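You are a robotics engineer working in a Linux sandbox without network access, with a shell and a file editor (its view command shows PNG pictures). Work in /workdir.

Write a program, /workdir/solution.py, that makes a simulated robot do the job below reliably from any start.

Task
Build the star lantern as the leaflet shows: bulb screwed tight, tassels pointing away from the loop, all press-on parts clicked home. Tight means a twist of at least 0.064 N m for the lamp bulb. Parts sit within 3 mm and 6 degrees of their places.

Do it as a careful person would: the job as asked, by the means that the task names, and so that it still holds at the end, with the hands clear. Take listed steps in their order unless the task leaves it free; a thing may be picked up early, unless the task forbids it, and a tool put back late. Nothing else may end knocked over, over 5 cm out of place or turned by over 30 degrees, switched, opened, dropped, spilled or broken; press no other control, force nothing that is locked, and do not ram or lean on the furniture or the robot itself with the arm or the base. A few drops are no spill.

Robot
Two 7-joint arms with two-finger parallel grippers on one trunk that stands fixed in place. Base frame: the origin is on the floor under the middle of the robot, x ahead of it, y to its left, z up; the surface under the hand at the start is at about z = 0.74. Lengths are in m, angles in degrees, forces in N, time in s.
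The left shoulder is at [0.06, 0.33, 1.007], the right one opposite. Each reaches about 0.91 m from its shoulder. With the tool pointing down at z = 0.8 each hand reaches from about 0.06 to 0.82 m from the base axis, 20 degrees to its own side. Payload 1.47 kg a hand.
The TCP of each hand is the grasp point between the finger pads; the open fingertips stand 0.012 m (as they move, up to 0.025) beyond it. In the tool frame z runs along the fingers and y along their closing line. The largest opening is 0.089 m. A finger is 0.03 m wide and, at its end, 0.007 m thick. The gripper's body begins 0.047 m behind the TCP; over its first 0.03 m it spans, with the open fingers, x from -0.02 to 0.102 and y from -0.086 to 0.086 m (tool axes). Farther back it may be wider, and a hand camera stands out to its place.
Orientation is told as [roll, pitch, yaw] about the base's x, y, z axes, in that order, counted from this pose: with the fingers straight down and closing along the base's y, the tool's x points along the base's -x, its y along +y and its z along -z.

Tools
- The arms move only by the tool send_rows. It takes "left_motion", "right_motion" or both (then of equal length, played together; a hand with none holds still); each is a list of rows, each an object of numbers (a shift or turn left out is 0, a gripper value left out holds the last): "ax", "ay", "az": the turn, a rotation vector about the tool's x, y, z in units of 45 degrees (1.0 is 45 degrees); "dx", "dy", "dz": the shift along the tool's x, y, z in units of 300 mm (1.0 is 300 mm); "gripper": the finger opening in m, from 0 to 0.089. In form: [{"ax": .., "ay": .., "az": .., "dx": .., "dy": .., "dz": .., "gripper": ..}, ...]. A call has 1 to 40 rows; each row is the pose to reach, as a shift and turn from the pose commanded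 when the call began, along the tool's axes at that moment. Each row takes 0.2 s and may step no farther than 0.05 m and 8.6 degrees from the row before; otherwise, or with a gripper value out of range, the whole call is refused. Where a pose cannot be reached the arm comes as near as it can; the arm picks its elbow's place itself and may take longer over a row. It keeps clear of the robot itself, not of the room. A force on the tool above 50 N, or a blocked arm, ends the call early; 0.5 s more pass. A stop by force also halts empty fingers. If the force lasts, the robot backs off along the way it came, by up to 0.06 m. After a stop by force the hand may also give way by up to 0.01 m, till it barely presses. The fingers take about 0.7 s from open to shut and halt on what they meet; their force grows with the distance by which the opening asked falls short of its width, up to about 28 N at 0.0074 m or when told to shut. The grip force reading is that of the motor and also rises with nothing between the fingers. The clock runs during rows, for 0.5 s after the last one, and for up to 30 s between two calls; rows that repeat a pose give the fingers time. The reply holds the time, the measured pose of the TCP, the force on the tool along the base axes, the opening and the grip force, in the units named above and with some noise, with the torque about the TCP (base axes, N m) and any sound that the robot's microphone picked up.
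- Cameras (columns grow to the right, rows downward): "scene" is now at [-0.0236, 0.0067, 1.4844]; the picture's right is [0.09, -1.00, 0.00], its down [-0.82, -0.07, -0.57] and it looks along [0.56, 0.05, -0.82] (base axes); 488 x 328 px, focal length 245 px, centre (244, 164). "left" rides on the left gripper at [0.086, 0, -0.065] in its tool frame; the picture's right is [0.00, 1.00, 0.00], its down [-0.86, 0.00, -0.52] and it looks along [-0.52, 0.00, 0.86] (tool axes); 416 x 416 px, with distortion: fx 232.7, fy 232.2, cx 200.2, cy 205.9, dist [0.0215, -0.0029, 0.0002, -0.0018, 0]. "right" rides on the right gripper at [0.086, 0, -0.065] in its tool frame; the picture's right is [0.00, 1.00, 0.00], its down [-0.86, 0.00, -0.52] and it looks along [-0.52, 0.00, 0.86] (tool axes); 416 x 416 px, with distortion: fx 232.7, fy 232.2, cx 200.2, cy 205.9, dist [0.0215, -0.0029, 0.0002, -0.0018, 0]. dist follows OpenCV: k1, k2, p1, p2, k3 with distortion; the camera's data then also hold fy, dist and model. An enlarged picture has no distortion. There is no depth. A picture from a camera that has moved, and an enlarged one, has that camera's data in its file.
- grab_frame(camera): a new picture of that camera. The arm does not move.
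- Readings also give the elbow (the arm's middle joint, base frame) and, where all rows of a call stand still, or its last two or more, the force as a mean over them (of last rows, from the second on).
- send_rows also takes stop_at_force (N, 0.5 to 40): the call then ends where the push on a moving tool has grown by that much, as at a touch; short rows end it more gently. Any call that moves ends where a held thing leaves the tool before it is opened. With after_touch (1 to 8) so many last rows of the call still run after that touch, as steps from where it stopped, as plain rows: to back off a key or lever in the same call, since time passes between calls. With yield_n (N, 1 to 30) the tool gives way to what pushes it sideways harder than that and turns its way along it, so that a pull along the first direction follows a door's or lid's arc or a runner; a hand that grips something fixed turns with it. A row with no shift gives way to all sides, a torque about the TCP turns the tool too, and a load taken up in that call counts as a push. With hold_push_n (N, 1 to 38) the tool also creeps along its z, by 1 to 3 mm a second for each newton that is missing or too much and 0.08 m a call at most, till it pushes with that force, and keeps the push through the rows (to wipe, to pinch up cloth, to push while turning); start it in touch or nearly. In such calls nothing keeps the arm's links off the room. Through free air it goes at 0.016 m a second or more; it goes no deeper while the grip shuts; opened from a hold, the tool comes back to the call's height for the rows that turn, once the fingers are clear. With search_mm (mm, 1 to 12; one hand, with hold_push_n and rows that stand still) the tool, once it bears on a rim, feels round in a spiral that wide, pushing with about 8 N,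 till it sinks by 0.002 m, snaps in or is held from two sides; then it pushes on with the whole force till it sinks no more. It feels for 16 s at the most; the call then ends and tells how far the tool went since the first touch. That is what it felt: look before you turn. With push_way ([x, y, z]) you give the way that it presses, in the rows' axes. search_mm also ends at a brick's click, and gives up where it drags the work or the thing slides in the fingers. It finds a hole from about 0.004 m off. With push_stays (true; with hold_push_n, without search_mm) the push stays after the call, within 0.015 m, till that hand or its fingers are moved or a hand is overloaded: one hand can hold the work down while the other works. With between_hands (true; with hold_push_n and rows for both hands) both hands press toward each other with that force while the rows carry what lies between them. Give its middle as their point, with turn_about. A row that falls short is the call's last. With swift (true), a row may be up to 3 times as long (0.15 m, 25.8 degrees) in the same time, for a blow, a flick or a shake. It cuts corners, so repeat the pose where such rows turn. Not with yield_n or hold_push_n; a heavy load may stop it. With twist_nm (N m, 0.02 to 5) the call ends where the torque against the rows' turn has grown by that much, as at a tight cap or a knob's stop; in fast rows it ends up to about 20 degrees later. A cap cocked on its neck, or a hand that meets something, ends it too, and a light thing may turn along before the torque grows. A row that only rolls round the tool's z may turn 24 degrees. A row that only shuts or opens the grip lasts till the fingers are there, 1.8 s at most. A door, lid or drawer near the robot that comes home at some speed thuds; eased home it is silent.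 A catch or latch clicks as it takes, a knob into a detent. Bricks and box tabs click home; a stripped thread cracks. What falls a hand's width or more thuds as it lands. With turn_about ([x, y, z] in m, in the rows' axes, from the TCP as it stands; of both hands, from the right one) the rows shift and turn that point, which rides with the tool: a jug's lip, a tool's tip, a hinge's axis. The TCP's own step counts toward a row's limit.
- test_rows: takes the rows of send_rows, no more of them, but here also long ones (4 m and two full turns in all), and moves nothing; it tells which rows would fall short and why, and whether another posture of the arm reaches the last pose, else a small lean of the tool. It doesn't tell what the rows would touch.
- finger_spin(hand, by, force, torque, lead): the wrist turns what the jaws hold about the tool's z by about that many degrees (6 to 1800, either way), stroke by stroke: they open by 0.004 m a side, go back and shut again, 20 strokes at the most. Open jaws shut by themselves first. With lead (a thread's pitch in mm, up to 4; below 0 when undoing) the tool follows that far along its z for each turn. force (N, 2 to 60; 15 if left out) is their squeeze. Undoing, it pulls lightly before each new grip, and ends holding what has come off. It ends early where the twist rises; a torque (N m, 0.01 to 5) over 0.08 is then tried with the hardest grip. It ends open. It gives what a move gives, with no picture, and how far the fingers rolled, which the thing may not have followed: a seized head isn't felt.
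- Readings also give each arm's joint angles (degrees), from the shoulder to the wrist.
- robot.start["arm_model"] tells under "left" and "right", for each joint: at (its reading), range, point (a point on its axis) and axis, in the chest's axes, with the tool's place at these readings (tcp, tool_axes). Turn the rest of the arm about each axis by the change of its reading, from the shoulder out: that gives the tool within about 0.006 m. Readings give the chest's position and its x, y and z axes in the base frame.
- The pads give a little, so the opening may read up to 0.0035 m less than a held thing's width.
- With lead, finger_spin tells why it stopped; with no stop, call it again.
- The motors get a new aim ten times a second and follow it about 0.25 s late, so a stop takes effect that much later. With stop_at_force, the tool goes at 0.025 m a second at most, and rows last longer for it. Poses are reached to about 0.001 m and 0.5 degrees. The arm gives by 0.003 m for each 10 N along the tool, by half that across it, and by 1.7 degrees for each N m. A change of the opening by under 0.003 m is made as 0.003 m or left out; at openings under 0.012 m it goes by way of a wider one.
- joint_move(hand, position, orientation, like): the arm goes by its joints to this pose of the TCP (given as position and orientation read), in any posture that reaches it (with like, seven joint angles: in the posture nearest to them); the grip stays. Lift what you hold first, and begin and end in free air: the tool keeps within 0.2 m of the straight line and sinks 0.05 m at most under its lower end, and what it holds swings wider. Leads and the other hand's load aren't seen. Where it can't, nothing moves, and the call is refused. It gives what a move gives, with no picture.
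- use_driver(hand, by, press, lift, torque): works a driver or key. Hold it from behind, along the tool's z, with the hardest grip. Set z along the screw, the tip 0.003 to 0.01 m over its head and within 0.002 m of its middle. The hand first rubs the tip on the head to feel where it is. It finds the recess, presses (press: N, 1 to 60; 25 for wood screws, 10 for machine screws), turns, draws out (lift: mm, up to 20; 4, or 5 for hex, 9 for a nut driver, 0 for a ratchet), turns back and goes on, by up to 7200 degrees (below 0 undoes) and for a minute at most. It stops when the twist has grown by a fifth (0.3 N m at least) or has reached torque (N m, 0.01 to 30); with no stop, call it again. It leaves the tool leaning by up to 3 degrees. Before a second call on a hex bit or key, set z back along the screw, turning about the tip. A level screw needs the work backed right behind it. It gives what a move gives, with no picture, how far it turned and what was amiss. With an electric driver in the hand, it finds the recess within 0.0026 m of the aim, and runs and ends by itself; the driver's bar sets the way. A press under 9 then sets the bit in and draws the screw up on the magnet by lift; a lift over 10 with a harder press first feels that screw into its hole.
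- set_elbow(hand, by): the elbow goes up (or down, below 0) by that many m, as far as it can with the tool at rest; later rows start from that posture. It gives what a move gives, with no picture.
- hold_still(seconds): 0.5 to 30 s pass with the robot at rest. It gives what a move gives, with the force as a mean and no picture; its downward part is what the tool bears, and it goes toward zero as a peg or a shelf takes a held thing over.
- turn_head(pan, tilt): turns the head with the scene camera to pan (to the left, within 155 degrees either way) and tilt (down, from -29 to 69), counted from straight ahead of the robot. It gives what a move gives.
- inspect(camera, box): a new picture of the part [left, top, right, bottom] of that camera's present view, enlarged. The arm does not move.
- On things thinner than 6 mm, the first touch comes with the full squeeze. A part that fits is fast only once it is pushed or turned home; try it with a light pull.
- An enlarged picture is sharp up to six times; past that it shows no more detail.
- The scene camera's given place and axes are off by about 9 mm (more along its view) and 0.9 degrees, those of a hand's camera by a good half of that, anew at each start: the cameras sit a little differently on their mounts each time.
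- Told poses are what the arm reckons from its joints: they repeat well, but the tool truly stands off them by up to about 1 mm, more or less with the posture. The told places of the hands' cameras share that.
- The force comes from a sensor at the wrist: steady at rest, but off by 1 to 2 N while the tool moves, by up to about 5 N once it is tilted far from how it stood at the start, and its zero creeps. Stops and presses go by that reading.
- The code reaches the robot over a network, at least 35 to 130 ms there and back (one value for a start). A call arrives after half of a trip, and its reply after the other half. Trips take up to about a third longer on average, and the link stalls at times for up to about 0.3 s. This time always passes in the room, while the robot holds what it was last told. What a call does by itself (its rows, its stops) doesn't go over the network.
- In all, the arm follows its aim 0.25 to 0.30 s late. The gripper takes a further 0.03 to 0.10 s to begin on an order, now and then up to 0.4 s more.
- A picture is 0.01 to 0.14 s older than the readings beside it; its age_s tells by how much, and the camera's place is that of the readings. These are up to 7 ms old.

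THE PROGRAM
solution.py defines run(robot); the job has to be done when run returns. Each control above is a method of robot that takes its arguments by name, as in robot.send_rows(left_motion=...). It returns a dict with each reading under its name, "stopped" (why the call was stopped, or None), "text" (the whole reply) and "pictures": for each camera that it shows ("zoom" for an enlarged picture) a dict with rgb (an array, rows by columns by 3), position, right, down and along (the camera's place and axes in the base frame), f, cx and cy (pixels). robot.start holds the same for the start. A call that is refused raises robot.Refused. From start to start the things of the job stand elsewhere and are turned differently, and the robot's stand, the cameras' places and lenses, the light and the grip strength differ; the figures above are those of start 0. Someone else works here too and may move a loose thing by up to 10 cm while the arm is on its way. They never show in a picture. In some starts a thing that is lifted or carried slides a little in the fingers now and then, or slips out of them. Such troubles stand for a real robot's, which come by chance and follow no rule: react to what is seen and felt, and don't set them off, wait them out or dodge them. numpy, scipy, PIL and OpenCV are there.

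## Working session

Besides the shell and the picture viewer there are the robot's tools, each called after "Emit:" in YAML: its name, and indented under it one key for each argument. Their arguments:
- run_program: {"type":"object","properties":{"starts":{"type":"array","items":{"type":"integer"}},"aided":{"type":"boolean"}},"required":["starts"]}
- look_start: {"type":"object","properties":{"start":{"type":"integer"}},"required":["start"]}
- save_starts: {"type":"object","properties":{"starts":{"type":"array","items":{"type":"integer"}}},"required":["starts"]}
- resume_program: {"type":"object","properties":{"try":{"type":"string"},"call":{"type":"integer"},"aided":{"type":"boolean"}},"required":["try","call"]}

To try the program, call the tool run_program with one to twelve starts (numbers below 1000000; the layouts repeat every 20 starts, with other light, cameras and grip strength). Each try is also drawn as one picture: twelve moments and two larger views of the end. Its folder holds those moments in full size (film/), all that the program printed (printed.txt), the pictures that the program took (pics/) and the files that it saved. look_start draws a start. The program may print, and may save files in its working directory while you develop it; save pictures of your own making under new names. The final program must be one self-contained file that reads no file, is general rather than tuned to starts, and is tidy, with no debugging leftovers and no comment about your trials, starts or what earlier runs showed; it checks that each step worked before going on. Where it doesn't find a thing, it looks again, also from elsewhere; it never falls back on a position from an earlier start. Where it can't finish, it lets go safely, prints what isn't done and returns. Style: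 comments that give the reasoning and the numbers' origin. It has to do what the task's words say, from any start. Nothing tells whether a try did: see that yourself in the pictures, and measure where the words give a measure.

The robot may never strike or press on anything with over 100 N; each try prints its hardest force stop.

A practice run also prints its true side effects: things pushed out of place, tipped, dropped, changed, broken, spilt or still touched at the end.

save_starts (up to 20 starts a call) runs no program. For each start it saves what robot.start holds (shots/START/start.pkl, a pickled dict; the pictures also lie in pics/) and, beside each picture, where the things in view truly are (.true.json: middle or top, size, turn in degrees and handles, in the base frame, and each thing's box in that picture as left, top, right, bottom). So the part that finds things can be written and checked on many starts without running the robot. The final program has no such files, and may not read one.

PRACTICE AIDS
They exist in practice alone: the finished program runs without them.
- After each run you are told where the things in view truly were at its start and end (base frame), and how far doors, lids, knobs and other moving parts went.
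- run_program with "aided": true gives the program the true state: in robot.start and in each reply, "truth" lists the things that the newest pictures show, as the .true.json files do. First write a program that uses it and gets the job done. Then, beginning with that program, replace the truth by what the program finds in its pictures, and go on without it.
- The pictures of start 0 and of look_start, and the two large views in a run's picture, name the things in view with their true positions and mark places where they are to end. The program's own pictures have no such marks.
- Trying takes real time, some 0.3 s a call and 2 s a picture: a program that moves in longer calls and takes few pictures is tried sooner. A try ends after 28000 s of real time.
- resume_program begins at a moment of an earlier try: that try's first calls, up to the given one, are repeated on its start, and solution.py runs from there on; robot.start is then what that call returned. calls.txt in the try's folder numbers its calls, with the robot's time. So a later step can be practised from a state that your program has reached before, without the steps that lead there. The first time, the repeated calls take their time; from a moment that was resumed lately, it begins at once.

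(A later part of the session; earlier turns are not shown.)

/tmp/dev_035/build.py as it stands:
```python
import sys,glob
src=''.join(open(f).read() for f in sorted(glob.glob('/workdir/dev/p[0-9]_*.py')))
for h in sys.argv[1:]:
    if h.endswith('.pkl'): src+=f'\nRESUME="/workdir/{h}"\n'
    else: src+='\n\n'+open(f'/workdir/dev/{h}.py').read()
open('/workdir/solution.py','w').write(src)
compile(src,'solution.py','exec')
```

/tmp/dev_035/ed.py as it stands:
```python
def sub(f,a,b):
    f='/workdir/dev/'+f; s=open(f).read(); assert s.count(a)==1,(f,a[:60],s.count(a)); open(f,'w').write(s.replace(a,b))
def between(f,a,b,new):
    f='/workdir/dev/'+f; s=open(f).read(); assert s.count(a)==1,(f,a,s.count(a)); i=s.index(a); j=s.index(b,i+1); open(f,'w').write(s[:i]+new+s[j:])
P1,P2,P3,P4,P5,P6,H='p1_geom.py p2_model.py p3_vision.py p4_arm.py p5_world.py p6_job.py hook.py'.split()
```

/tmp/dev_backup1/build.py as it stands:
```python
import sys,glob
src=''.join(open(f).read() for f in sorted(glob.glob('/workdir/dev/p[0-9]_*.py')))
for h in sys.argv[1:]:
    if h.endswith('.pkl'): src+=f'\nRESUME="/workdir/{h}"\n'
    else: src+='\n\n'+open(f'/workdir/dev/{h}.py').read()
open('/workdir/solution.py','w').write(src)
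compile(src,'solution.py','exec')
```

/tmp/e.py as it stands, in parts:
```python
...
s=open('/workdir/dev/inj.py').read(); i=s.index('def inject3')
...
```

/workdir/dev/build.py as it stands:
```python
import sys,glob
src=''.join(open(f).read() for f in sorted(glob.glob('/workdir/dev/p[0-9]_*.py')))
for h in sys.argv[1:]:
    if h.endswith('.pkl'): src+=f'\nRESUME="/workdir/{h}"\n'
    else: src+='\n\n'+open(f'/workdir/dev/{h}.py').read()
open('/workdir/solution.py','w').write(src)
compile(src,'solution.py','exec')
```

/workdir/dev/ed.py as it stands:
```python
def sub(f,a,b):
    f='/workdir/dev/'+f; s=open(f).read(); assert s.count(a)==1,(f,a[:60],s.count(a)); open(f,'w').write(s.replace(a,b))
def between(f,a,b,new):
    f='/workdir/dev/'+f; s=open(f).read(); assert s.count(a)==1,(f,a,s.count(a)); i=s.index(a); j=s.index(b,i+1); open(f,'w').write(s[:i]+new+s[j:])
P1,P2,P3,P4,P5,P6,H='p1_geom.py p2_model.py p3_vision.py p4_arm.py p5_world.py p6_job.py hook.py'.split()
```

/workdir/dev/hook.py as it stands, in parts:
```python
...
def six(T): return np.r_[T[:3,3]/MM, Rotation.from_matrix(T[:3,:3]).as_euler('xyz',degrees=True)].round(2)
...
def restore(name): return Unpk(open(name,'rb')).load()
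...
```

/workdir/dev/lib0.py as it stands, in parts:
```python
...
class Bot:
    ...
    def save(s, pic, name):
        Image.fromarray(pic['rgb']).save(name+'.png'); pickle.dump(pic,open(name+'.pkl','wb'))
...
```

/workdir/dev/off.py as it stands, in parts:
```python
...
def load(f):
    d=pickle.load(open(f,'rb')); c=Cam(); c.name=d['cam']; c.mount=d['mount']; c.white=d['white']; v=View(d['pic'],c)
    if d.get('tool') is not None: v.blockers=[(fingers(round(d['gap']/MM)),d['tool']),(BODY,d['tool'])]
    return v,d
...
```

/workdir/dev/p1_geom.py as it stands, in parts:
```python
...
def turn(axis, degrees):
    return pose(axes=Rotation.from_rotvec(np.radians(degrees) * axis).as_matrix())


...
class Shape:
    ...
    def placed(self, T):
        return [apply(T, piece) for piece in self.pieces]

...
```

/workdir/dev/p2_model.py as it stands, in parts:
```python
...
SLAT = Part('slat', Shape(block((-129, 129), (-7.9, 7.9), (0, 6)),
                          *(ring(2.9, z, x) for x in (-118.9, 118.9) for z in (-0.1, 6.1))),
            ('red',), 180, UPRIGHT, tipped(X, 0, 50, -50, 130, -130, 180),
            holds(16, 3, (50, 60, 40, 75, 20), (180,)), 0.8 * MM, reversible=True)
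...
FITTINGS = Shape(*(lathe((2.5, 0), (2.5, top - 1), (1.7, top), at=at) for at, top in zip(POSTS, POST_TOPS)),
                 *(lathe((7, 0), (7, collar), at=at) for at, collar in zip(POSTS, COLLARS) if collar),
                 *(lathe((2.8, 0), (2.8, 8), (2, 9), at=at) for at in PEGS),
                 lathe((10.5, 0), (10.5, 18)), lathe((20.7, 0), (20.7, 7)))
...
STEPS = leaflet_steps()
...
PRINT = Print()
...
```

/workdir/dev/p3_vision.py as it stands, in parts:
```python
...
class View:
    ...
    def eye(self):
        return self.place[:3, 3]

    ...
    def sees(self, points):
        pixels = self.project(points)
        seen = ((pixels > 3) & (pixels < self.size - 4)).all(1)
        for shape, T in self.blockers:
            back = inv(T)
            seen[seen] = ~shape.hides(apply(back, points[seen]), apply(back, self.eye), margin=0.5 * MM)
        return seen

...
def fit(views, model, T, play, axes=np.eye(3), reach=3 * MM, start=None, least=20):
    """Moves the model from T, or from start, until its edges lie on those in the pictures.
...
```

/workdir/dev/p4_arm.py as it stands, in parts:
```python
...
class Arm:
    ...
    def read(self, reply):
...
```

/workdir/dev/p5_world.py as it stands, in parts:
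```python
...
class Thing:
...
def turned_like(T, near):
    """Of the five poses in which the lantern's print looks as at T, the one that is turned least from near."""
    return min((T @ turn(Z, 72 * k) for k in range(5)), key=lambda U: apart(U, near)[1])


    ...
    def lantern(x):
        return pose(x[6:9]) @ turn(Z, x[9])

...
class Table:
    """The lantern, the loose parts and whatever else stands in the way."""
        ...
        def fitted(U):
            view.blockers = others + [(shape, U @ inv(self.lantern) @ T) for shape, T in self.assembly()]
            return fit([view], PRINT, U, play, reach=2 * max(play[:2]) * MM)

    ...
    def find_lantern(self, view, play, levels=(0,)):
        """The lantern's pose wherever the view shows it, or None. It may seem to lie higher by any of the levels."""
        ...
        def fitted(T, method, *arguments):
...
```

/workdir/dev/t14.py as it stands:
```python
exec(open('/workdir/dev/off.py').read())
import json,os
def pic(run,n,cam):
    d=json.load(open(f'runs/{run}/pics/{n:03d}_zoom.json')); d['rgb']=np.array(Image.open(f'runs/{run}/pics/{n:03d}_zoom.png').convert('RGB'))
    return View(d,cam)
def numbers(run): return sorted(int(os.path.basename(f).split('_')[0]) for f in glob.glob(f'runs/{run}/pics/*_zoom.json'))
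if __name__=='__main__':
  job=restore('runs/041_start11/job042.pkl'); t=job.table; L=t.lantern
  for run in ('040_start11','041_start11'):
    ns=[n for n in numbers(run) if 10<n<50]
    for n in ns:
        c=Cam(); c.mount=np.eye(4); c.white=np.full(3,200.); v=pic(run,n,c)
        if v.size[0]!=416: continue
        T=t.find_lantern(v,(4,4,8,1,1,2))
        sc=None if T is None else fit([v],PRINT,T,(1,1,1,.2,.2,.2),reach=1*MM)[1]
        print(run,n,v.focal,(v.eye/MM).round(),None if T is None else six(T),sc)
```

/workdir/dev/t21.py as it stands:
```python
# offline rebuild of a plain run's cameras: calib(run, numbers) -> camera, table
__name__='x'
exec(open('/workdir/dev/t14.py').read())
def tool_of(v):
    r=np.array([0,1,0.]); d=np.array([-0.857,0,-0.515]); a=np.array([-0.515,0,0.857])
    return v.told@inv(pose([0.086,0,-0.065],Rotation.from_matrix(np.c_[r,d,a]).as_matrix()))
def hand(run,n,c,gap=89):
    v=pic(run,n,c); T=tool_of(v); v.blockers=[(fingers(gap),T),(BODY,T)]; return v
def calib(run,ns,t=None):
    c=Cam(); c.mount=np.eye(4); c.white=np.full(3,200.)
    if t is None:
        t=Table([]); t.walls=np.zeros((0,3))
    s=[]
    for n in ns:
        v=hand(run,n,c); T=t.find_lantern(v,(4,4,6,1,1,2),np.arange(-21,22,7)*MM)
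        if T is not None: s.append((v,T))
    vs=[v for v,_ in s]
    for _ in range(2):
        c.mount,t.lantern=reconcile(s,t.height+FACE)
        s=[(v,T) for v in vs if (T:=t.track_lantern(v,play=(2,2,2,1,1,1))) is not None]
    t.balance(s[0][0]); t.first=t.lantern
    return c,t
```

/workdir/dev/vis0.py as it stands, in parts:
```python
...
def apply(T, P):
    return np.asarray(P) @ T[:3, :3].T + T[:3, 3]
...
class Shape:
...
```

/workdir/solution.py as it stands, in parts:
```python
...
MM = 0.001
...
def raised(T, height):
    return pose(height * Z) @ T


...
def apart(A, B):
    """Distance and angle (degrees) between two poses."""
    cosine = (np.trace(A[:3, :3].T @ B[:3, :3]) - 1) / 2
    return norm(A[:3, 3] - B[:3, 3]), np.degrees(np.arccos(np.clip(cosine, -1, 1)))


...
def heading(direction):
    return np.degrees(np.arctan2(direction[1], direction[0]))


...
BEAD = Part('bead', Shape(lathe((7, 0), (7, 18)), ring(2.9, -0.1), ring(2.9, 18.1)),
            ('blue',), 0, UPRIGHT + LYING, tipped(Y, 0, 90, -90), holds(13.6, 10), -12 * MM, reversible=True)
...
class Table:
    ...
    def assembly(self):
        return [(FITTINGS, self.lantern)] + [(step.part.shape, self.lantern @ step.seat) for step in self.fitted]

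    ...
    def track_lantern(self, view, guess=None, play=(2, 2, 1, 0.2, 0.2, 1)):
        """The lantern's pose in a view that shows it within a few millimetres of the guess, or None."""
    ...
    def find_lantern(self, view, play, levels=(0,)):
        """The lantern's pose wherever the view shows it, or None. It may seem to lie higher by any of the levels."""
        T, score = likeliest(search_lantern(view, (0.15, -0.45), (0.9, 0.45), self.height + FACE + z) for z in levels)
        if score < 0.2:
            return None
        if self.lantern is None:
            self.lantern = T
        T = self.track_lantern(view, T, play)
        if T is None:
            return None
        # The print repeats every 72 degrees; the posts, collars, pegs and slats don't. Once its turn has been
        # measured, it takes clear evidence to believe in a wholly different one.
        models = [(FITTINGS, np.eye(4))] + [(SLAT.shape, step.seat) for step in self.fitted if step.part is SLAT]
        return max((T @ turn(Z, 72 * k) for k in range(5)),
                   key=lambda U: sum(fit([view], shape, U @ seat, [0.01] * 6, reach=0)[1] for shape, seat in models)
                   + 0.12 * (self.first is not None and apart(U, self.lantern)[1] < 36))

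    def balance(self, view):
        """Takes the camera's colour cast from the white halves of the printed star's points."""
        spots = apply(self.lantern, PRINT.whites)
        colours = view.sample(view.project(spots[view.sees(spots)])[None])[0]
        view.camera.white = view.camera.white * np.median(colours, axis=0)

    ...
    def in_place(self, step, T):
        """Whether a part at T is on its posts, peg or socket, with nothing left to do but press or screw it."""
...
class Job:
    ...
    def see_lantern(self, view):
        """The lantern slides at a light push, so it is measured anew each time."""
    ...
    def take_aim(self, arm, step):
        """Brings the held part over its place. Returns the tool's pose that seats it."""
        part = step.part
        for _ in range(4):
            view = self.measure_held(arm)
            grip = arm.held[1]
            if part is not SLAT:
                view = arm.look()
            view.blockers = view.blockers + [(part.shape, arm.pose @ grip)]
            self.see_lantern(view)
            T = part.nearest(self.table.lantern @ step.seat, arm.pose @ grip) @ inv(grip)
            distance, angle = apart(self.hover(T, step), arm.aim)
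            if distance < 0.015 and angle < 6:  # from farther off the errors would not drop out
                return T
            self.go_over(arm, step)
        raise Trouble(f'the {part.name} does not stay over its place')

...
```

View /workdir/pics/m.png

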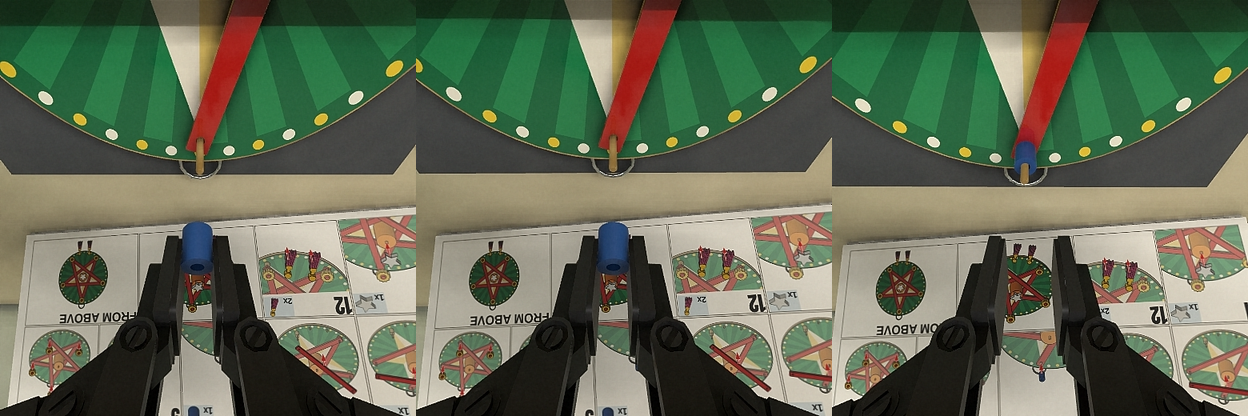

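```bash
cd /workdir; sed -n 56,135p dev/hook.py; for r in 044_* 048_* 051_*; do :; done; for d in runs/04[48]_* runs/051_*; do echo $d $(ls $d/v*.pkl 2>/dev/null| wc -l) $(ls $d/job*.pkl 2>/dev/null | wc -l) $(ls $d/r*.pkl $d/h*.pkl $d/c*.pkl 2>/dev/null| wc -l); done; ls runs/051_start14 | tr '\n' ' '; nproc
```

```text
def instrument():
    global fit,locate
    ol=locate
    def locate(views,part,guesses,reach=4*MM):
        r=ol(views,part,guesses,reach)
        if reach==2*MM and r[1]<.55: log(f'close {r[1]:.2f} n={len(views)}'); save([(v,[(part.shape,r[0])]) for v in views],f'c{SPY.n:03d}.pkl')
        return r
    of=fit; LAST=[]
    def fit(views,model,T,*a,**k):
        r=of(views,model,T,*a,**k); LAST.append((views,model,T,r)); return r
    def shot(tag,view,items):
        save((view,items),f'v{SPY.n:03d}_{tag}.pkl')
    def plan_done(j,p,c,step):
        log('plan',step.name,p.arm.name,'' if p.direct else 'TURN',f'cost {p.cost:.1f} at',six(p.thing.pose).round(),'grip',six(p.grip@DOWN).round(),f'tilt {tilt(p.thing.pose@p.grip):.0f} cpu {time.time()-c:.1f}')
    wrap(Job,'best_plan',plan_done,lambda j,s:time.time())
    def held(j,r,c,arm):
        T=arm.pose@arm.held[1]; L=[x[3][1] for x in LAST if x[0][0] is r]; log(f'held {max(L[1::2]):.2f}/{L[-1]:.2f} n={len(L)//2} change',six(inv(c)@arm.held[1]),'gap',arm.gap); shot('held',r,[(arm.held[0].shape,T)])
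    wrap(Job,'measure_held',held,lambda j,arm:arm.held[1])
    def lant(j,r,c,view):
        sc=max([x[3][1] for x in LAST if x[1] is PRINT][-8:]); log(f'lantern {sc:.2f} change',six(inv(c)@j.table.lantern)); LAST.clear()
    wrap(Job,'see_lantern',lant,lambda j,view:j.table.lantern)
    def chk(j,r,c,arm,step):
        h=len(LAST)//2; two=[max(g,key=lambda x:x[3][1]) for g in (LAST[:h],LAST[h:])]
        log(f'check {step.name}',*(f'{x[3][1]:.2f}' for x in two),six(inv(j.table.lantern@step.seat)@r),*([f'rival {max(x[3][1] for x in LAST[2:h]+LAST[h+2:]):.2f}'] if step.part is SLAT else [])); shot('check',LAST[-1][0][0],[(x[1],x[3][0]) for x in two])
    wrap(Job,'check',chk)
    def fallen(t,r,c,part,views,spot,reach,hints=None,more=()):
        log('hunt',part.name,(spot/MM).round(),len(views),'views ->',six(r[0].pose).round(),'in place' if t.in_place(SPY.step,r[0].pose) else '',f'best {r[1]:.2f} cpu {time.time()-c:.1f}')
        save((t,part,views,spot,reach,hints,r),f'h{SPY.n:03d}.pkl')
    wrap(Table,'find_fallen',fallen,lambda t,*a:time.time())
    def roomier(t,r,c):
        log('room',None if r is None else six(inv(t.lantern)@r@t.lantern).round(),f'cpu {time.time()-c:.1f}'); save((t,SPY.pic),f'r{SPY.n:03d}.pkl')
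    wrap(Table,'roomier',roomier,lambda t:time.time())
    wrap(Arm,'feel_for_hole',lambda a,r,c:log('search',*((a.pose-c[0])[:3,3]/MM).round(1),f'F{a.force[2]:.0f} {SPY.clock-c[1]:.0f}s',(a.stopped or '')[:90]),lambda a:(a.pose,SPY.clock))
    wrap(Job,'lay_down',lambda j,r,c,arm:log('laid',six(arm.pose@pose(.03*Z)@c).round(),f'tilt {tilt(arm.pose):.0f}'),lambda j,arm:arm.held[1])
    def low(arm,r,c,T,force=4): log('  lower',r,'short by',(arm.pose-T)[:3,3]/MM,'F',arm.force)
    wrap(Arm,'lower',low)
    def bear(arm,r,c,limit,idle): log('  bear',limit,'went',(arm.pose-c)[:3,3]/MM,'F',arm.force)
    wrap(Arm,'bear_down',bear,lambda arm,*a:arm.pose)
    wrap(Table,'gather',lambda t,r,c,*a:(log('gathered',[(x.part.name,(x.middle*1000).round().tolist()) for x in t.loose if x not in c],'missing',[p.name for p in PARTS if t.missing(p)>0]) if any(x not in c for x in t.loose) else None),lambda t,*a:list(t.loose))
    def rev(t,r,c,view,low,high):
        gone=[(x,p) for x,p in c if x not in t.loose]
        if gone: log('lost',*[x.part.name for x,p in gone]); save((view,[(x.part.shape,q) for x,p in gone for q in (p,x.pose)]),f'v{SPY.n:03d}_lost.pkl')
    wrap(Table,'review',rev,lambda t,*a:[(x,x.pose) for x in t.loose])
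    oi=Trouble.__init__
    def ti(self,*a):
        log('TROUBLE',*a,traceback.extract_stack()[-2].name,*(f'{x[3][1]:.2f}' for x in LAST[-3:])); oi(self,*a)
        if LAST: shot('trouble',LAST[-1][0][-1],[(LAST[-1][1],LAST[-1][3][0])])
    Trouble.__init__=ti
    def start(j,step,snaps):
        log('=====',step.name,f'real {time.time()-T0:.0f}'); save(j,f'job{SPY.n:03d}.pkl'); SPY.step=step
    wrap(Job,'fit_part',None,start)
    for f in EXTRA: f()
    wrap(Job,'prepare',lambda j,r,c:log('prepared',six(j.table.lantern),[six(a.camera.mount) for a in j.arms]))
def final(robot):
    t=robot.grab_frame(camera='scene').get('truth')
    if not t: return
    back=[x for x in t if x['name']=='lantern back'][0]; L=pose(back['centre'])@turn(Z,back['yaw']+90)@pose((-.011,0,-.016))
    names={'star slat':SLAT,'rosette':ROSETTE,'tassel':TASSEL,'centre star':STAR,'lamp shade':SHADE,'lamp bulb':BULB,'spacer bead':BEAD}
    out=[]
    for st in STEPS:
        c=apply(L@st.seat,(st.part.shape.corners.min(0)+st.part.shape.corners.max(0))/2*[st.part is not STAR,1,1]); xs=[x for x in t if names.get(x['name']) is st.part]
        if not xs: out.append(f'{st.name}:unseen'); continue
        x=min(xs,key=lambda x:norm(x['centre']-c)); d=(x['centre']-c)/MM
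        yaw=(x['yaw']-back['yaw']+{SLAT:-90-heading(st.seat[:,0])}.get(st.part,0)); p={SLAT:180,STAR:72,ROSETTE:30,TASSEL:360}.get(st.part)
        out.append(f"{st.name}:{d.round().astype(int).tolist()}"+(f"y{(yaw+p/2)%p-p/2:.0f}" if p else '')+(f"t{x['tilt']}" if x['tilt'] else ''))
    log('FINAL',' '.join(out).replace(', ',','))
_run=run
CAP=800; RESUME=None; EXTRA=[]
def run(robot):
    global SPY,T0
    T0=time.time(); SPY=Spy(robot); instrument()
    try:
        if RESUME:
            SPY.n=SPY.n0=int(RESUME.split('job')[-1][:-4]); job=restore(RESUME)
            Job.__new__=lambda cls,*a:job; Job.__init__=lambda *a:None; Job.prepare=lambda self:None
            ofp=Job.fit_part; Job.fit_part=lambda j,step,n:None if step in j.table.fitted else ofp(j,step,n)
        _run(SPY)
    except Exception: log(traceback.format_exc()[-900:]); print('EXC')
    final(robot)
    log('end',f'real {time.time()-T0:.0f}')
runs/044_start26 46 17 3
runs/044_start28 52 19 3
runs/044_start33 54 19 6
runs/048_start16 42 16 5
runs/048_start18 47 19 8
runs/048_start3 44 18 10
runs/051_start14 48 18 6
runs/051_start17 42 17 4
runs/051_start5 46 21 10
runs/051_start7 43 18 7
runs/051_start9 46 19 9
calls.log calls.txt film.png h135.pkl h536.pkl job037.pkl job068.pkl job109.pkl job128.pkl job155.pkl job176.pkl job194.pkl job212.pkl job230.pkl job260.pkl job320.pkl job350.pkl job378.pkl job403.pkl job429.pkl job452.pkl job511.pkl job523.pkl log.txt printed.txt r455.pkl r465.pkl r513.pkl r538.pkl solution.py v025_trouble.pkl v051_held.pkl v057_check.pkl v068_check.pkl v085_held.pkl v096_check.pkl v122_held.pkl v128_trouble.pkl v149_held.pkl v155_check.pkl v170_held.pkl v176_check.pkl v188_held.pkl v194_check.pkl v206_held.pkl v212_check.pkl v224_held.pkl v230_check.pkl v249_held.pkl v254_held.pkl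 v260_check.pkl v276_held.pkl v280_held.pkl v290_check.pkl v334_held.pkl v340_held.pkl v344_held.pkl v350_check.pkl v362_held.pkl v368_held.pkl v372_held.pkl v378_check.pkl v390_held.pkl v394_held.pkl v403_check.pkl v417_held.pkl v421_held.pkl v429_check.pkl v441_held.pkl v445_held.pkl v452_check.pkl v480_held.pkl v484_held.pkl v497_check.pkl v523_trouble.pkl v553_held.pkl v557_held.pkl v564_check.pkl 2
```

```bash
cd /workdir && cat > dev/t22.py <<'EOF'
# which of the five turns: margins of several scorings on saved check views
exec(open('/workdir/dev/t21.py').read())
def cases(pattern):
    for d in sorted(glob.glob(pattern)):
        jobs=sorted(glob.glob(d+'/job*.pkl'))
        for f in sorted(glob.glob(d+'/v*_check.pkl')):
            n=f.split('/v')[-1][:3]; jf=d+f'/job{n}.pkl'
            if jf not in jobs: continue
            j=restore(jf); v,_=restore(f); v.blockers=v.blockers[:2]
            t=j.table; t.fitted=t.fitted[:-1]
            yield f,v,t
def A(t,v,U):
    models=[(FITTINGS,np.eye(4))]+[(SLAT.shape,s.seat) for s in t.fitted if s.part is SLAT]
    return sum(fit([v],sh,U@seat,[0.01]*6,reach=0)[1] for sh,seat in models)
@functools.cache
def union(n):
    return Shape(*FITTINGS.pieces,*(p for s in STEPS[:n] if s.part is SLAT for p in s.part.shape.placed(s.seat)[:1]))
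def B(t,v,U):
    o=v.blockers; v.blockers=o+[(s.part.shape,U@s.seat) for s in t.fitted if s.part is not SLAT]
    r=fit([v],union(len(t.fitted)),U,[0.01]*6,reach=0)[1]; v.blockers=o; return r
def C(t,v,U):
    o=v.blockers; parts=[(FITTINGS,U)]+[(s.part.shape,U@s.seat) for s in t.fitted]; sc=[]
    for k,(sh,T) in enumerate(parts):
        if sh in (FITTINGS,SLAT.shape):
            v.blockers=o+parts[:k]+parts[k+1:]; sc.append(fit([v],sh,T,[0.01]*6,reach=0)[1])
    v.blockers=o; sc=[s for s in sc if s]; return np.mean(sc) if sc else 0
if sys.argv[1:]:
  for f,v,t in cases(sys.argv[1]):
    out=[]
    for m in (A,B,C):
        t0=time.time(); s=[m(t,v,t.lantern@turn(Z,72*k)) for k in range(5)]; out.append(f'{s[0]:.2f} {s[0]-max(s[1:]):+.2f} ({time.time()-t0:.1f})')
    print(f[5:],len(t.fitted),f'dots {v.sees(apply(t.lantern,PRINT.dots)).mean():.2f}',' | '.join(out),flush=True)
EOF
(timeout 500 python dev/t22.py 'runs/048_start1[68]' > /tmp/o1 2>&1 &  timeout 500 python dev/t22.py 'runs/051_start[579]' > /tmp/o2 2>&1; wait); cat /tmp/o1 /tmp/o2 | cut -c5-
```

```text
start16/v077_check.pkl 0 dots 0.68 0.78 +0.19 (0.2) | 0.78 +0.19 (0.2) | 0.78 +0.19 (0.2)
start16/v135_check.pkl 2 dots 0.70 0.59 +0.18 (0.2) | 0.79 +0.27 (0.2) | 0.79 +0.27 (0.2)
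start16/v155_check.pkl 3 dots 0.78 0.95 +0.25 (0.2) | 0.69 +0.19 (0.2) | 0.71 +0.25 (0.3)
start16/v173_check.pkl 4 dots 0.78 1.69 +0.36 (0.3) | 0.67 +0.25 (0.3) | 0.69 +0.25 (0.3)
start16/v191_check.pkl 5 dots 0.78 2.28 +0.26 (0.3) | 0.73 +0.18 (0.3) | 0.72 +0.18 (0.4)
start16/v211_check.pkl 6 dots 0.65 2.94 +0.74 (0.3) | 0.78 +0.30 (0.3) | 0.79 +0.31 (0.5)
start16/v233_check.pkl 7 dots 0.78 2.68 +0.38 (0.3) | 0.74 +0.26 (0.3) | 0.72 +0.19 (0.5)
start16/v258_check.pkl 8 dots 0.47 2.74 +0.64 (0.4) | 0.65 +0.22 (0.3) | 0.68 +0.26 (0.5)
start16/v280_check.pkl 9 dots 0.42 3.05 +1.23 (0.4) | 0.71 +0.37 (0.3) | 0.74 +0.40 (0.6)
start16/v305_check.pkl 10 dots 0.50 3.35 +1.12 (0.3) | 0.75 +0.35 (0.3) | 0.77 +0.37 (0.7)
start16/v338_check.pkl 11 dots 0.38 2.08 +0.38 (0.3) | 0.66 +0.20 (0.3) | 0.68 +0.21 (0.5)
start16/v361_check.pkl 12 dots 0.35 1.82 +0.28 (0.2) | 0.67 +0.08 (0.3) | 0.64 +0.11 (0.4)
start16/v383_check.pkl 13 dots 0.72 2.59 +0.61 (0.4) | 0.75 +0.39 (0.4) | 0.76 +0.37 (0.9)
start18/v071_check.pkl 0 dots 0.72 0.77 +0.18 (0.2) | 0.77 +0.18 (0.2) | 0.77 +0.18 (0.2)
start18/v162_check.pkl 2 dots 0.80 0.50 +0.08 (0.2) | 0.78 +0.20 (0.2) | 0.78 +0.20 (0.2)
start18/v180_check.pkl 3 dots 0.90 1.24 +0.48 (0.3) | 0.79 +0.28 (0.2) | 0.77 +0.34 (0.3)
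start18/v198_check.pkl 4 dots 0.80 1.74 +0.35 (0.3) | 0.73 +0.27 (0.2) | 0.74 +0.27 (0.3)
start18/v216_check.pkl 5 dots 0.80 2.45 +0.37 (0.3) | 0.73 +0.15 (0.2) | 0.75 +0.18 (0.4)
start18/v235_check.pkl 6 dots 0.40 2.49 +0.90 (0.3) | 0.78 +0.35 (0.2) | 0.85 +0.46 (0.4)
start18/v257_check.pkl 7 dots 0.90 2.93 +0.62 (0.4) | 0.77 +0.20 (0.3) | 0.76 +0.21 (0.6)
start18/v280_check.pkl 8 dots 0.50 3.19 +1.00 (0.4) | 0.77 +0.33 (0.3) | 0.76 +0.35 (0.5)
start18/v308_check.pkl 9 dots 0.28 2.48 +0.41 (0.3) | 0.66 +0.17 (0.2) | 0.67 +0.12 (0.4)
start18/v333_check.pkl 10 dots 0.42 2.23 +0.57 (0.4) | 0.60 +0.31 (0.3) | 0.62 +0.33 (0.6)
start18/v357_check.pkl 11 dots 0.45 2.14 +0.13 (0.4) | 0.62 +0.24 (0.3) | 0.57 +0.19 (0.6)
start18/v386_check.pkl 12 dots 0.35 2.36 +0.66 (0.3) | 0.70 +0.33 (0.3) | 0.66 +0.33 (0.5)
start18/v410_check.pkl 13 dots 0.72 2.60 +0.55 (0.4) | 0.75 +0.35 (0.4) | 0.77 +0.42 (0.9)
start5/v068_check.pkl 0 dots 0.68 0.83 +0.15 (0.2) | 0.83 +0.15 (0.2) | 0.83 +0.15 (0.2)
start5/v148_check.pkl 2 dots 0.90 0.65 +0.16 (0.2) | 0.86 +0.23 (0.2) | 0.86 +0.23 (0.2)
start5/v166_check.pkl 3 dots 0.90 1.29 +0.52 (0.2) | 0.80 +0.29 (0.3) | 0.80 +0.35 (0.3)
start5/v184_check.pkl 4 dots 0.80 1.91 +0.39 (0.3) | 0.74 +0.30 (0.3) | 0.76 +0.29 (0.3)
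start5/v204_check.pkl 5 dots 0.90 2.55 +0.75 (0.3) | 0.80 +0.34 (0.3) | 0.81 +0.34 (0.5)
start5/v289_check.pkl 7 dots 0.80 3.02 +0.35 (0.4) | 0.79 +0.23 (0.3) | 0.78 +0.18 (0.5)
start5/v373_check.pkl 9 dots 0.75 3.55 +0.87 (0.4) | 0.76 +0.22 (0.4) | 0.77 +0.25 (0.7)
start5/v396_check.pkl 10 dots 0.40 2.19 +0.59 (0.3) | 0.69 +0.32 (0.3) | 0.66 +0.33 (0.6)
start5/v418_check.pkl 11 dots 0.40 2.74 +0.94 (0.3) | 0.74 +0.31 (0.4) | 0.74 +0.30 (0.5)
start5/v441_check.pkl 12 dots 0.35 2.14 +0.45 (0.3) | 0.63 +0.17 (0.3) | 0.63 +0.21 (0.5)
start5/v465_check.pkl 13 dots 0.65 2.87 +0.81 (0.4) | 0.79 +0.41 (0.5) | 0.80 +0.44 (0.9)
start7/v070_check.pkl 0 dots 0.70 0.81 +0.23 (0.2) | 0.81 +0.23 (0.2) | 0.81 +0.23 (0.2)
start7/v154_check.pkl 2 dots 0.90 0.65 +0.14 (0.2) | 0.87 +0.21 (0.2) | 0.87 +0.21 (0.2)
start7/v172_check.pkl 3 dots 0.90 1.30 +0.47 (0.2) | 0.81 +0.26 (0.2) | 0.79 +0.30 (0.3)
start7/v192_check.pkl 4 dots 0.78 1.74 +0.19 (0.3) | 0.73 +0.26 (0.2) | 0.72 +0.24 (0.3)
start7/v212_check.pkl 5 dots 0.72 2.37 +0.50 (0.3) | 0.78 +0.21 (0.2) | 0.76 +0.20 (0.5)
start7/v232_check.pkl 6 dots 0.30 3.28 +0.91 (0.3) | 0.77 +0.26 (0.3) | 0.80 +0.30 (0.4)
start7/v268_check.pkl 7 dots 0.78 2.76 +0.44 (0.3) | 0.78 +0.26 (0.2) | 0.77 +0.20 (0.5)
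start7/v355_check.pkl 9 dots 0.38 3.58 +1.17 (0.3) | 0.70 +0.16 (0.3) | 0.73 +0.18 (0.5)
start7/v381_check.pkl 10 dots 0.53 2.68 +0.56 (0.4) | 0.71 +0.27 (0.3) | 0.70 +0.28 (0.7)
start7/v405_check.pkl 11 dots 0.80 3.21 +0.84 (0.4) | 0.76 +0.31 (0.4) | 0.77 +0.32 (0.8)
start7/v431_check.pkl 12 dots 0.38 2.69 +0.79 (0.4) | 0.67 +0.26 (0.3) | 0.68 +0.26 (0.7)
start7/v453_check.pkl 13 dots 0.72 3.11 +0.43 (0.4) | 0.77 +0.23 (0.4) | 0.78 +0.25 (0.9)
start9/v072_check.pkl 0 dots 0.68 0.82 +0.13 (0.2) | 0.82 +0.13 (0.2) | 0.82 +0.13 (0.2)
start9/v158_check.pkl 2 dots 0.70 0.66 +0.16 (0.2) | 0.86 +0.24 (0.2) | 0.86 +0.24 (0.2)
start9/v178_check.pkl 3 dots 0.72 1.32 +0.51 (0.2) | 0.81 +0.29 (0.2) | 0.82 +0.38 (0.3)
start9/v196_check.pkl 4 dots 0.93 1.96 +0.55 (0.3) | 0.80 +0.24 (0.2) | 0.78 +0.28 (0.4)
start9/v216_check.pkl 5 dots 0.75 2.39 +0.42 (0.3) | 0.79 +0.24 (0.2) | 0.79 +0.23 (0.4)
start9/v236_check.pkl 6 dots 0.28 2.66 +0.46 (0.3) | 0.81 +0.28 (0.2) | 0.82 +0.30 (0.4)
start9/v307_check.pkl 7 dots 0.93 2.94 +0.83 (0.4) | 0.79 +0.33 (0.3) | 0.79 +0.35 (0.6)
start9/v399_check.pkl 9 dots 0.35 2.76 +0.91 (0.3) | 0.75 +0.33 (0.2) | 0.73 +0.33 (0.5)
start9/v423_check.pkl 10 dots 0.65 3.38 +0.60 (0.4) | 0.77 +0.27 (0.3) | 0.76 +0.24 (0.7)
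start9/v447_check.pkl 11 dots 0.45 2.97 +0.80 (0.4) | 0.72 +0.35 (0.3) | 0.74 +0.38 (0.7)
start9/v471_check.pkl 12 dots 0.38 3.16 +0.68 (0.3) | 0.74 +0.08 (0.3) | 0.76 +0.06 (0.5)
start9/v495_check.pkl 13 dots 0.85 2.91 +0.46 (0.4) | 0.84 +0.35 (0.4) | 0.82 +0.37 (0.9)
```

```bash
cd /workdir && cat >> dev/t22.py <<'EOF'
EOF
cat > /tmp/a.py <<'EOF'
import sys; arg=sys.argv[1:]; sys.argv=sys.argv[:1]
exec(open('/workdir/dev/t22.py').read())
@functools.cache
def whole(n): return Shape(*FITTINGS.pieces,*(p for s in STEPS[:n] for p in s.part.shape.placed(s.seat)))
def D(t,v,U): return fit([v],whole(len(t.fitted)),U,[0.01]*6,reach=0)[1]
def show(name,t,v):
    out=[]
    for m in (A,B,C,D):
        t0=time.time(); s=[m(t,v,t.lantern@turn(Z,72*k)) for k in range(5)]; out.append(f'{s[0]:.2f} {s[0]-max(s[1:]):+.2f} ({time.time()-t0:.1f})')
    print(name,len(t.fitted),f'dots {v.sees(apply(t.lantern,PRINT.dots)).mean():.2f}',' | '.join(out),flush=True)
if arg:
    for f,v,t in cases(arg[0]):
        if len(t.fitted)>7: show(f[9:],t,v)
else:
    run='054_start347'; l,r,lan=pickle.load(open('saved/347.pkl','rb')); L,R=Cam(),Cam(); L.__dict__=l; R.__dict__=r
    t=Table([]); t.lantern=t.first=lan; t.fitted=STEPS[:6]
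    for n,c,g in ((252,R,13),(259,R,13),(265,R,22),(272,L,89),(274,L,89),(276,L,89),(284,R,89)):
        v=hand(run,n,c,g); T=t.find_lantern(v,(3,3,1,.2,.2,2))
        if T is None: print(n,None); continue
        t.lantern=turned_like(T,lan); show(n,t,v)
    S=Cam(); S.mount=np.eye(4); S.white=np.full(3,200.)
    for n,k in ((9,0),(44,0),(280,6),(424,6),(565,6)):
        t.fitted=STEPS[:k]; v=pic(run,n,S); T=t.find_lantern(v,(5,5,10,1,1,2))
        if T is None: print(n,None); continue
        t.lantern=turned_like(T,lan); show(n,t,v)
EOF
(python /tmp/a.py > /tmp/o1 2>&1 & python /tmp/a.py 'runs/051_start[59]' > /tmp/o2 2>&1; wait); cat /tmp/o1 /tmp/o2
```

```text
252 6 dots 0.33 1.49 +0.25 (0.2) | 0.83 +0.44 (0.2) | 0.84 +0.55 (0.2) | 0.80 +0.38 (1.4)
259 6 dots 0.30 1.53 +0.27 (0.2) | 0.84 +0.48 (0.2) | 0.84 +0.54 (0.2) | 0.81 +0.41 (1.5)
265 6 dots 0.30 0.97 -0.23 (0.2) | 0.58 +0.15 (0.2) | 0.57 +0.20 (0.3) | 0.51 +0.07 (1.4)
272 6 dots 0.55 2.63 +0.66 (0.5) | 0.69 +0.27 (0.3) | 0.70 +0.28 (0.5) | 0.71 +0.15 (1.4)
274 6 dots 0.88 2.85 +0.58 (0.5) | 0.73 +0.30 (0.4) | 0.73 +0.29 (0.9) | 0.73 +0.21 (1.9)
276 6 dots 0.68 2.46 +0.57 (0.4) | 0.66 +0.18 (0.3) | 0.66 +0.21 (0.6) | 0.68 +0.12 (1.7)
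284 6 dots 0.82 3.46 +0.55 (0.6) | 0.86 +0.25 (0.4) | 0.88 +0.27 (0.9) | 0.86 +0.19 (1.8)
9 0 dots 1.00 0.85 +0.13 (0.2) | 0.85 +0.13 (0.2) | 0.85 +0.13 (0.2) | 0.85 +0.13 (0.2)
44 0 dots 1.00 0.84 +0.12 (0.2) | 0.84 +0.12 (0.2) | 0.84 +0.12 (0.2) | 0.84 +0.12 (0.2)
280 6 dots 1.00 3.20 +0.72 (0.7) | 0.80 +0.24 (0.4) | 0.78 +0.26 (0.8) | 0.83 +0.20 (1.7)
424 6 dots 1.00 3.22 +0.70 (0.6) | 0.80 +0.23 (0.4) | 0.78 +0.26 (0.8) | 0.83 +0.19 (2.2)
565 6 dots 1.00 3.21 +0.71 (0.4) | 0.80 +0.24 (0.3) | 0.78 +0.26 (0.7) | 0.83 +0.19 (1.6)
start5/v373_check.pkl 9 dots 0.75 3.55 +0.87 (0.4) | 0.76 +0.22 (0.4) | 0.77 +0.25 (0.9) | 0.73 +0.23 (3.7)
start5/v396_check.pkl 10 dots 0.40 2.19 +0.59 (0.3) | 0.69 +0.32 (0.3) | 0.66 +0.33 (0.7) | 0.67 +0.21 (3.0)
start5/v418_check.pkl 11 dots 0.40 2.74 +0.94 (0.3) | 0.74 +0.31 (0.5) | 0.74 +0.30 (0.7) | 0.74 +0.21 (6.5)
start5/v441_check.pkl 12 dots 0.35 2.14 +0.45 (0.4) | 0.63 +0.17 (0.4) | 0.63 +0.21 (0.5) | 0.68 +0.17 (8.5)
start5/v465_check.pkl 13 dots 0.65 2.87 +0.81 (0.5) | 0.79 +0.41 (0.5) | 0.80 +0.44 (0.9) | 0.75 +0.26 (11.0)
start9/v399_check.pkl 9 dots 0.35 2.76 +0.91 (0.4) | 0.75 +0.33 (0.3) | 0.73 +0.33 (0.5) | 0.75 +0.31 (2.4)
start9/v423_check.pkl 10 dots 0.65 3.38 +0.60 (0.4) | 0.77 +0.27 (0.3) | 0.76 +0.24 (0.8) | 0.77 +0.30 (1.9)
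start9/v447_check.pkl 11 dots 0.45 2.97 +0.80 (0.4) | 0.72 +0.35 (0.4) | 0.74 +0.38 (0.8) | 0.80 +0.27 (2.6)
start9/v471_check.pkl 12 dots 0.38 3.16 +0.68 (0.4) | 0.74 +0.08 (0.3) | 0.76 +0.06 (0.5) | 0.73 +0.14 (3.4)
start9/v495_check.pkl 13 dots 0.85 2.91 +0.46 (0.5) | 0.84 +0.35 (0.4) | 0.82 +0.37 (1.0) | 0.80 +0.31 (4.9)
```

```bash
cd /workdir && cat > /tmp/e.py <<'EOF'
exec(open('/workdir/dev/ed.py').read())
between(P5,"        T = self.track_lantern(view, T, play)\n        if T is None:","    def balance(self, view):",'''        T = self.track_lantern(view, turned_like(T, self.lantern), play)
        return None if T is None else self.track_lantern(view, self.right_way_round(view, T), play)

    def right_way_round(self, view, T):
        """T, turned as the posts, collars, pegs and slats demand: unlike the print, they don't repeat every 72 degrees.

        The true turn scores 0.1 to 0.4 more than the others. Once it is known, it takes that much to overrule it.
        """
        def merit(U):
            view.blockers = others + [(step.part.shape, U @ step.seat) for step in self.fitted if step not in slats]
            known = self.first is not None and apart(U, self.lantern)[1] < 36
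            return fit([view], frame, U, [0.01] * 6, reach=0)[1] + 0.12 * known

        others, slats = view.blockers, [step for step in self.fitted if step.part is SLAT]
        frame = Shape(*FITTINGS.pieces, *(SLAT.shape.placed(step.seat)[0] for step in slats))
        T = max((T @ turn(Z, 72 * k) for k in range(5)), key=merit)
        view.blockers = others
        return T

''')
sub(P6,'''        self.see_lantern(view)
        seat = table.lantern @ step.seat
''','''        self.see_lantern(view)
        table.lantern = table.right_way_round(view, table.lantern)
        seat = table.lantern @ step.seat
''')
EOF
python /tmp/e.py && python dev/build.py && python dev/unused.py; awk 'length>120' solution.py
cat > /tmp/a.py <<'EOF'
exec(open('/workdir/dev/t21.py').read())
run='054_start347'; l,r,lan=pickle.load(open('saved/347.pkl','rb')); L,R=Cam(),Cam(); L.__dict__=l; R.__dict__=r
t=Table([]); t.lantern=t.first=lan; t.fitted=STEPS[:6]
v=hand(run,265,R,22); T=t.find_lantern(v,(3,3,1,.2,.2,2)); print(six(T)); t.lantern=T
step=STEPS[6]; seat=t.lantern@step.seat
for k in range(5):
    t.lantern=T@turn(Z,72*k); print(k,heading(t.right_way_round(v,t.lantern)[:,0]).round())
t.lantern=T; v.blockers+=t.assembly()
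for h in (0,4):
    U,s=fit([v],BEAD.shape,raised(seat,h*MM),(0.4,0.4,2,1,1,3)); print(h,six(inv(seat)@U),s,t.in_place(step,U))
# scene views late in the job
for run in ('054_start346','054_start348','054_start349','054_start350'):
    t=Table([]); S=Cam(); S.mount=np.eye(4); S.white=np.full(3,200.)
    ns=[n for n in numbers(run) if n>5 and pic(run,n,S).told[2,3]>1.4]
    v=pic(run,ns[1],S); t.lantern=t.find_lantern(v,(5,5,10,1,1,2)); t.balance(v); t.first=t.lantern; print(run,ns,six(t.lantern))
    t.fitted=STEPS[:14]
    for n in ns[-2:]:
        v=pic(run,n,S); T=t.find_lantern(v,(5,5,10,1,1,2)); v.blockers=t.assembly()
        print('  ',n,None if T is None else (six(T),fit([v],PRINT,T,(.1,)*6,reach=0)[1]))
EOF
python /tmp/a.py
for r in 348 349; do ls runs/054_start$r/pics/*_zoom.png | sort -V | tail -1; done > /tmp/l; python - <<'EOF'
from PIL import Image
fs=open('/tmp/l').read().split(); M=Image.new('RGB',(1248,624))
for k,f in enumerate(fs): M.paste(Image.open('/workdir/'+f).resize((624,624)),(624*k,0))
M.save('/workdir/pics/m.png')
EOF
```

```text
[]
outline {'eye'}
[560.    53.46 750.5    0.04  -0.07   0.58]
0 1.0
1 1.0
2 1.0
3 1.0
4 1.0
0 [ 0.    0.5   1.06 -0.14 -0.01  0.1 ] 0.8862246960513475 True
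4 [-0.15  0.49  1.37 -0.17 -0.18  0.09] 0.8929454086107079 True
054_start346 [8, 9, 10, 44, 45, 46, 47, 434, 461, 502] [498.33  60.04 746.54   0.54   0.12   0.72]
   461 (array([496.48,  62.68, 746.52,   0.49,   0.15,  -0.18]), np.float64(0.9535010222668979))
   502 (array([496.82,  63.05, 746.74,   0.5 ,   0.17,  -0.33]), np.float64(0.9430337338157698))
054_start348 [8, 9, 10, 44, 45, 46, 47, 518, 557, 584] [515.45  49.51 745.54   0.08   0.24  -0.02]
   557 (array([515.76,  50.33, 745.59,   0.09,   0.21,  -0.33]), np.float64(0.9784992741141741))
   584 (array([515.85,  50.33, 745.62,   0.09,   0.21,  -0.33]), np.float64(0.9784352001470321))
054_start349 [8, 9, 10, 45, 46, 47, 48, 465, 509] [610.35 -37.17 746.83   0.7    0.23   0.49]
   465 (array([610.03, -36.93, 746.94,   0.69,   0.23,   0.25]), np.float64(0.9801561030450152))
   509 (array([610.35, -36.84, 746.78,   0.68,   0.22,   0.09]), np.float64(0.970300019804804))
054_start350 [8, 9, 10, 44, 45, 46, 47, 435, 475] [564.35 -36.24 753.41   0.26  -0.14   0.73]
   435 (array([564.83, -35.94, 753.46,   0.26,  -0.17,   0.67]), np.float64(0.9877277025122093))
   475 (array([565.28, -35.77, 753.71,   0.26,  -0.17,   0.53]), np.float64(0.9813907936329324))
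```

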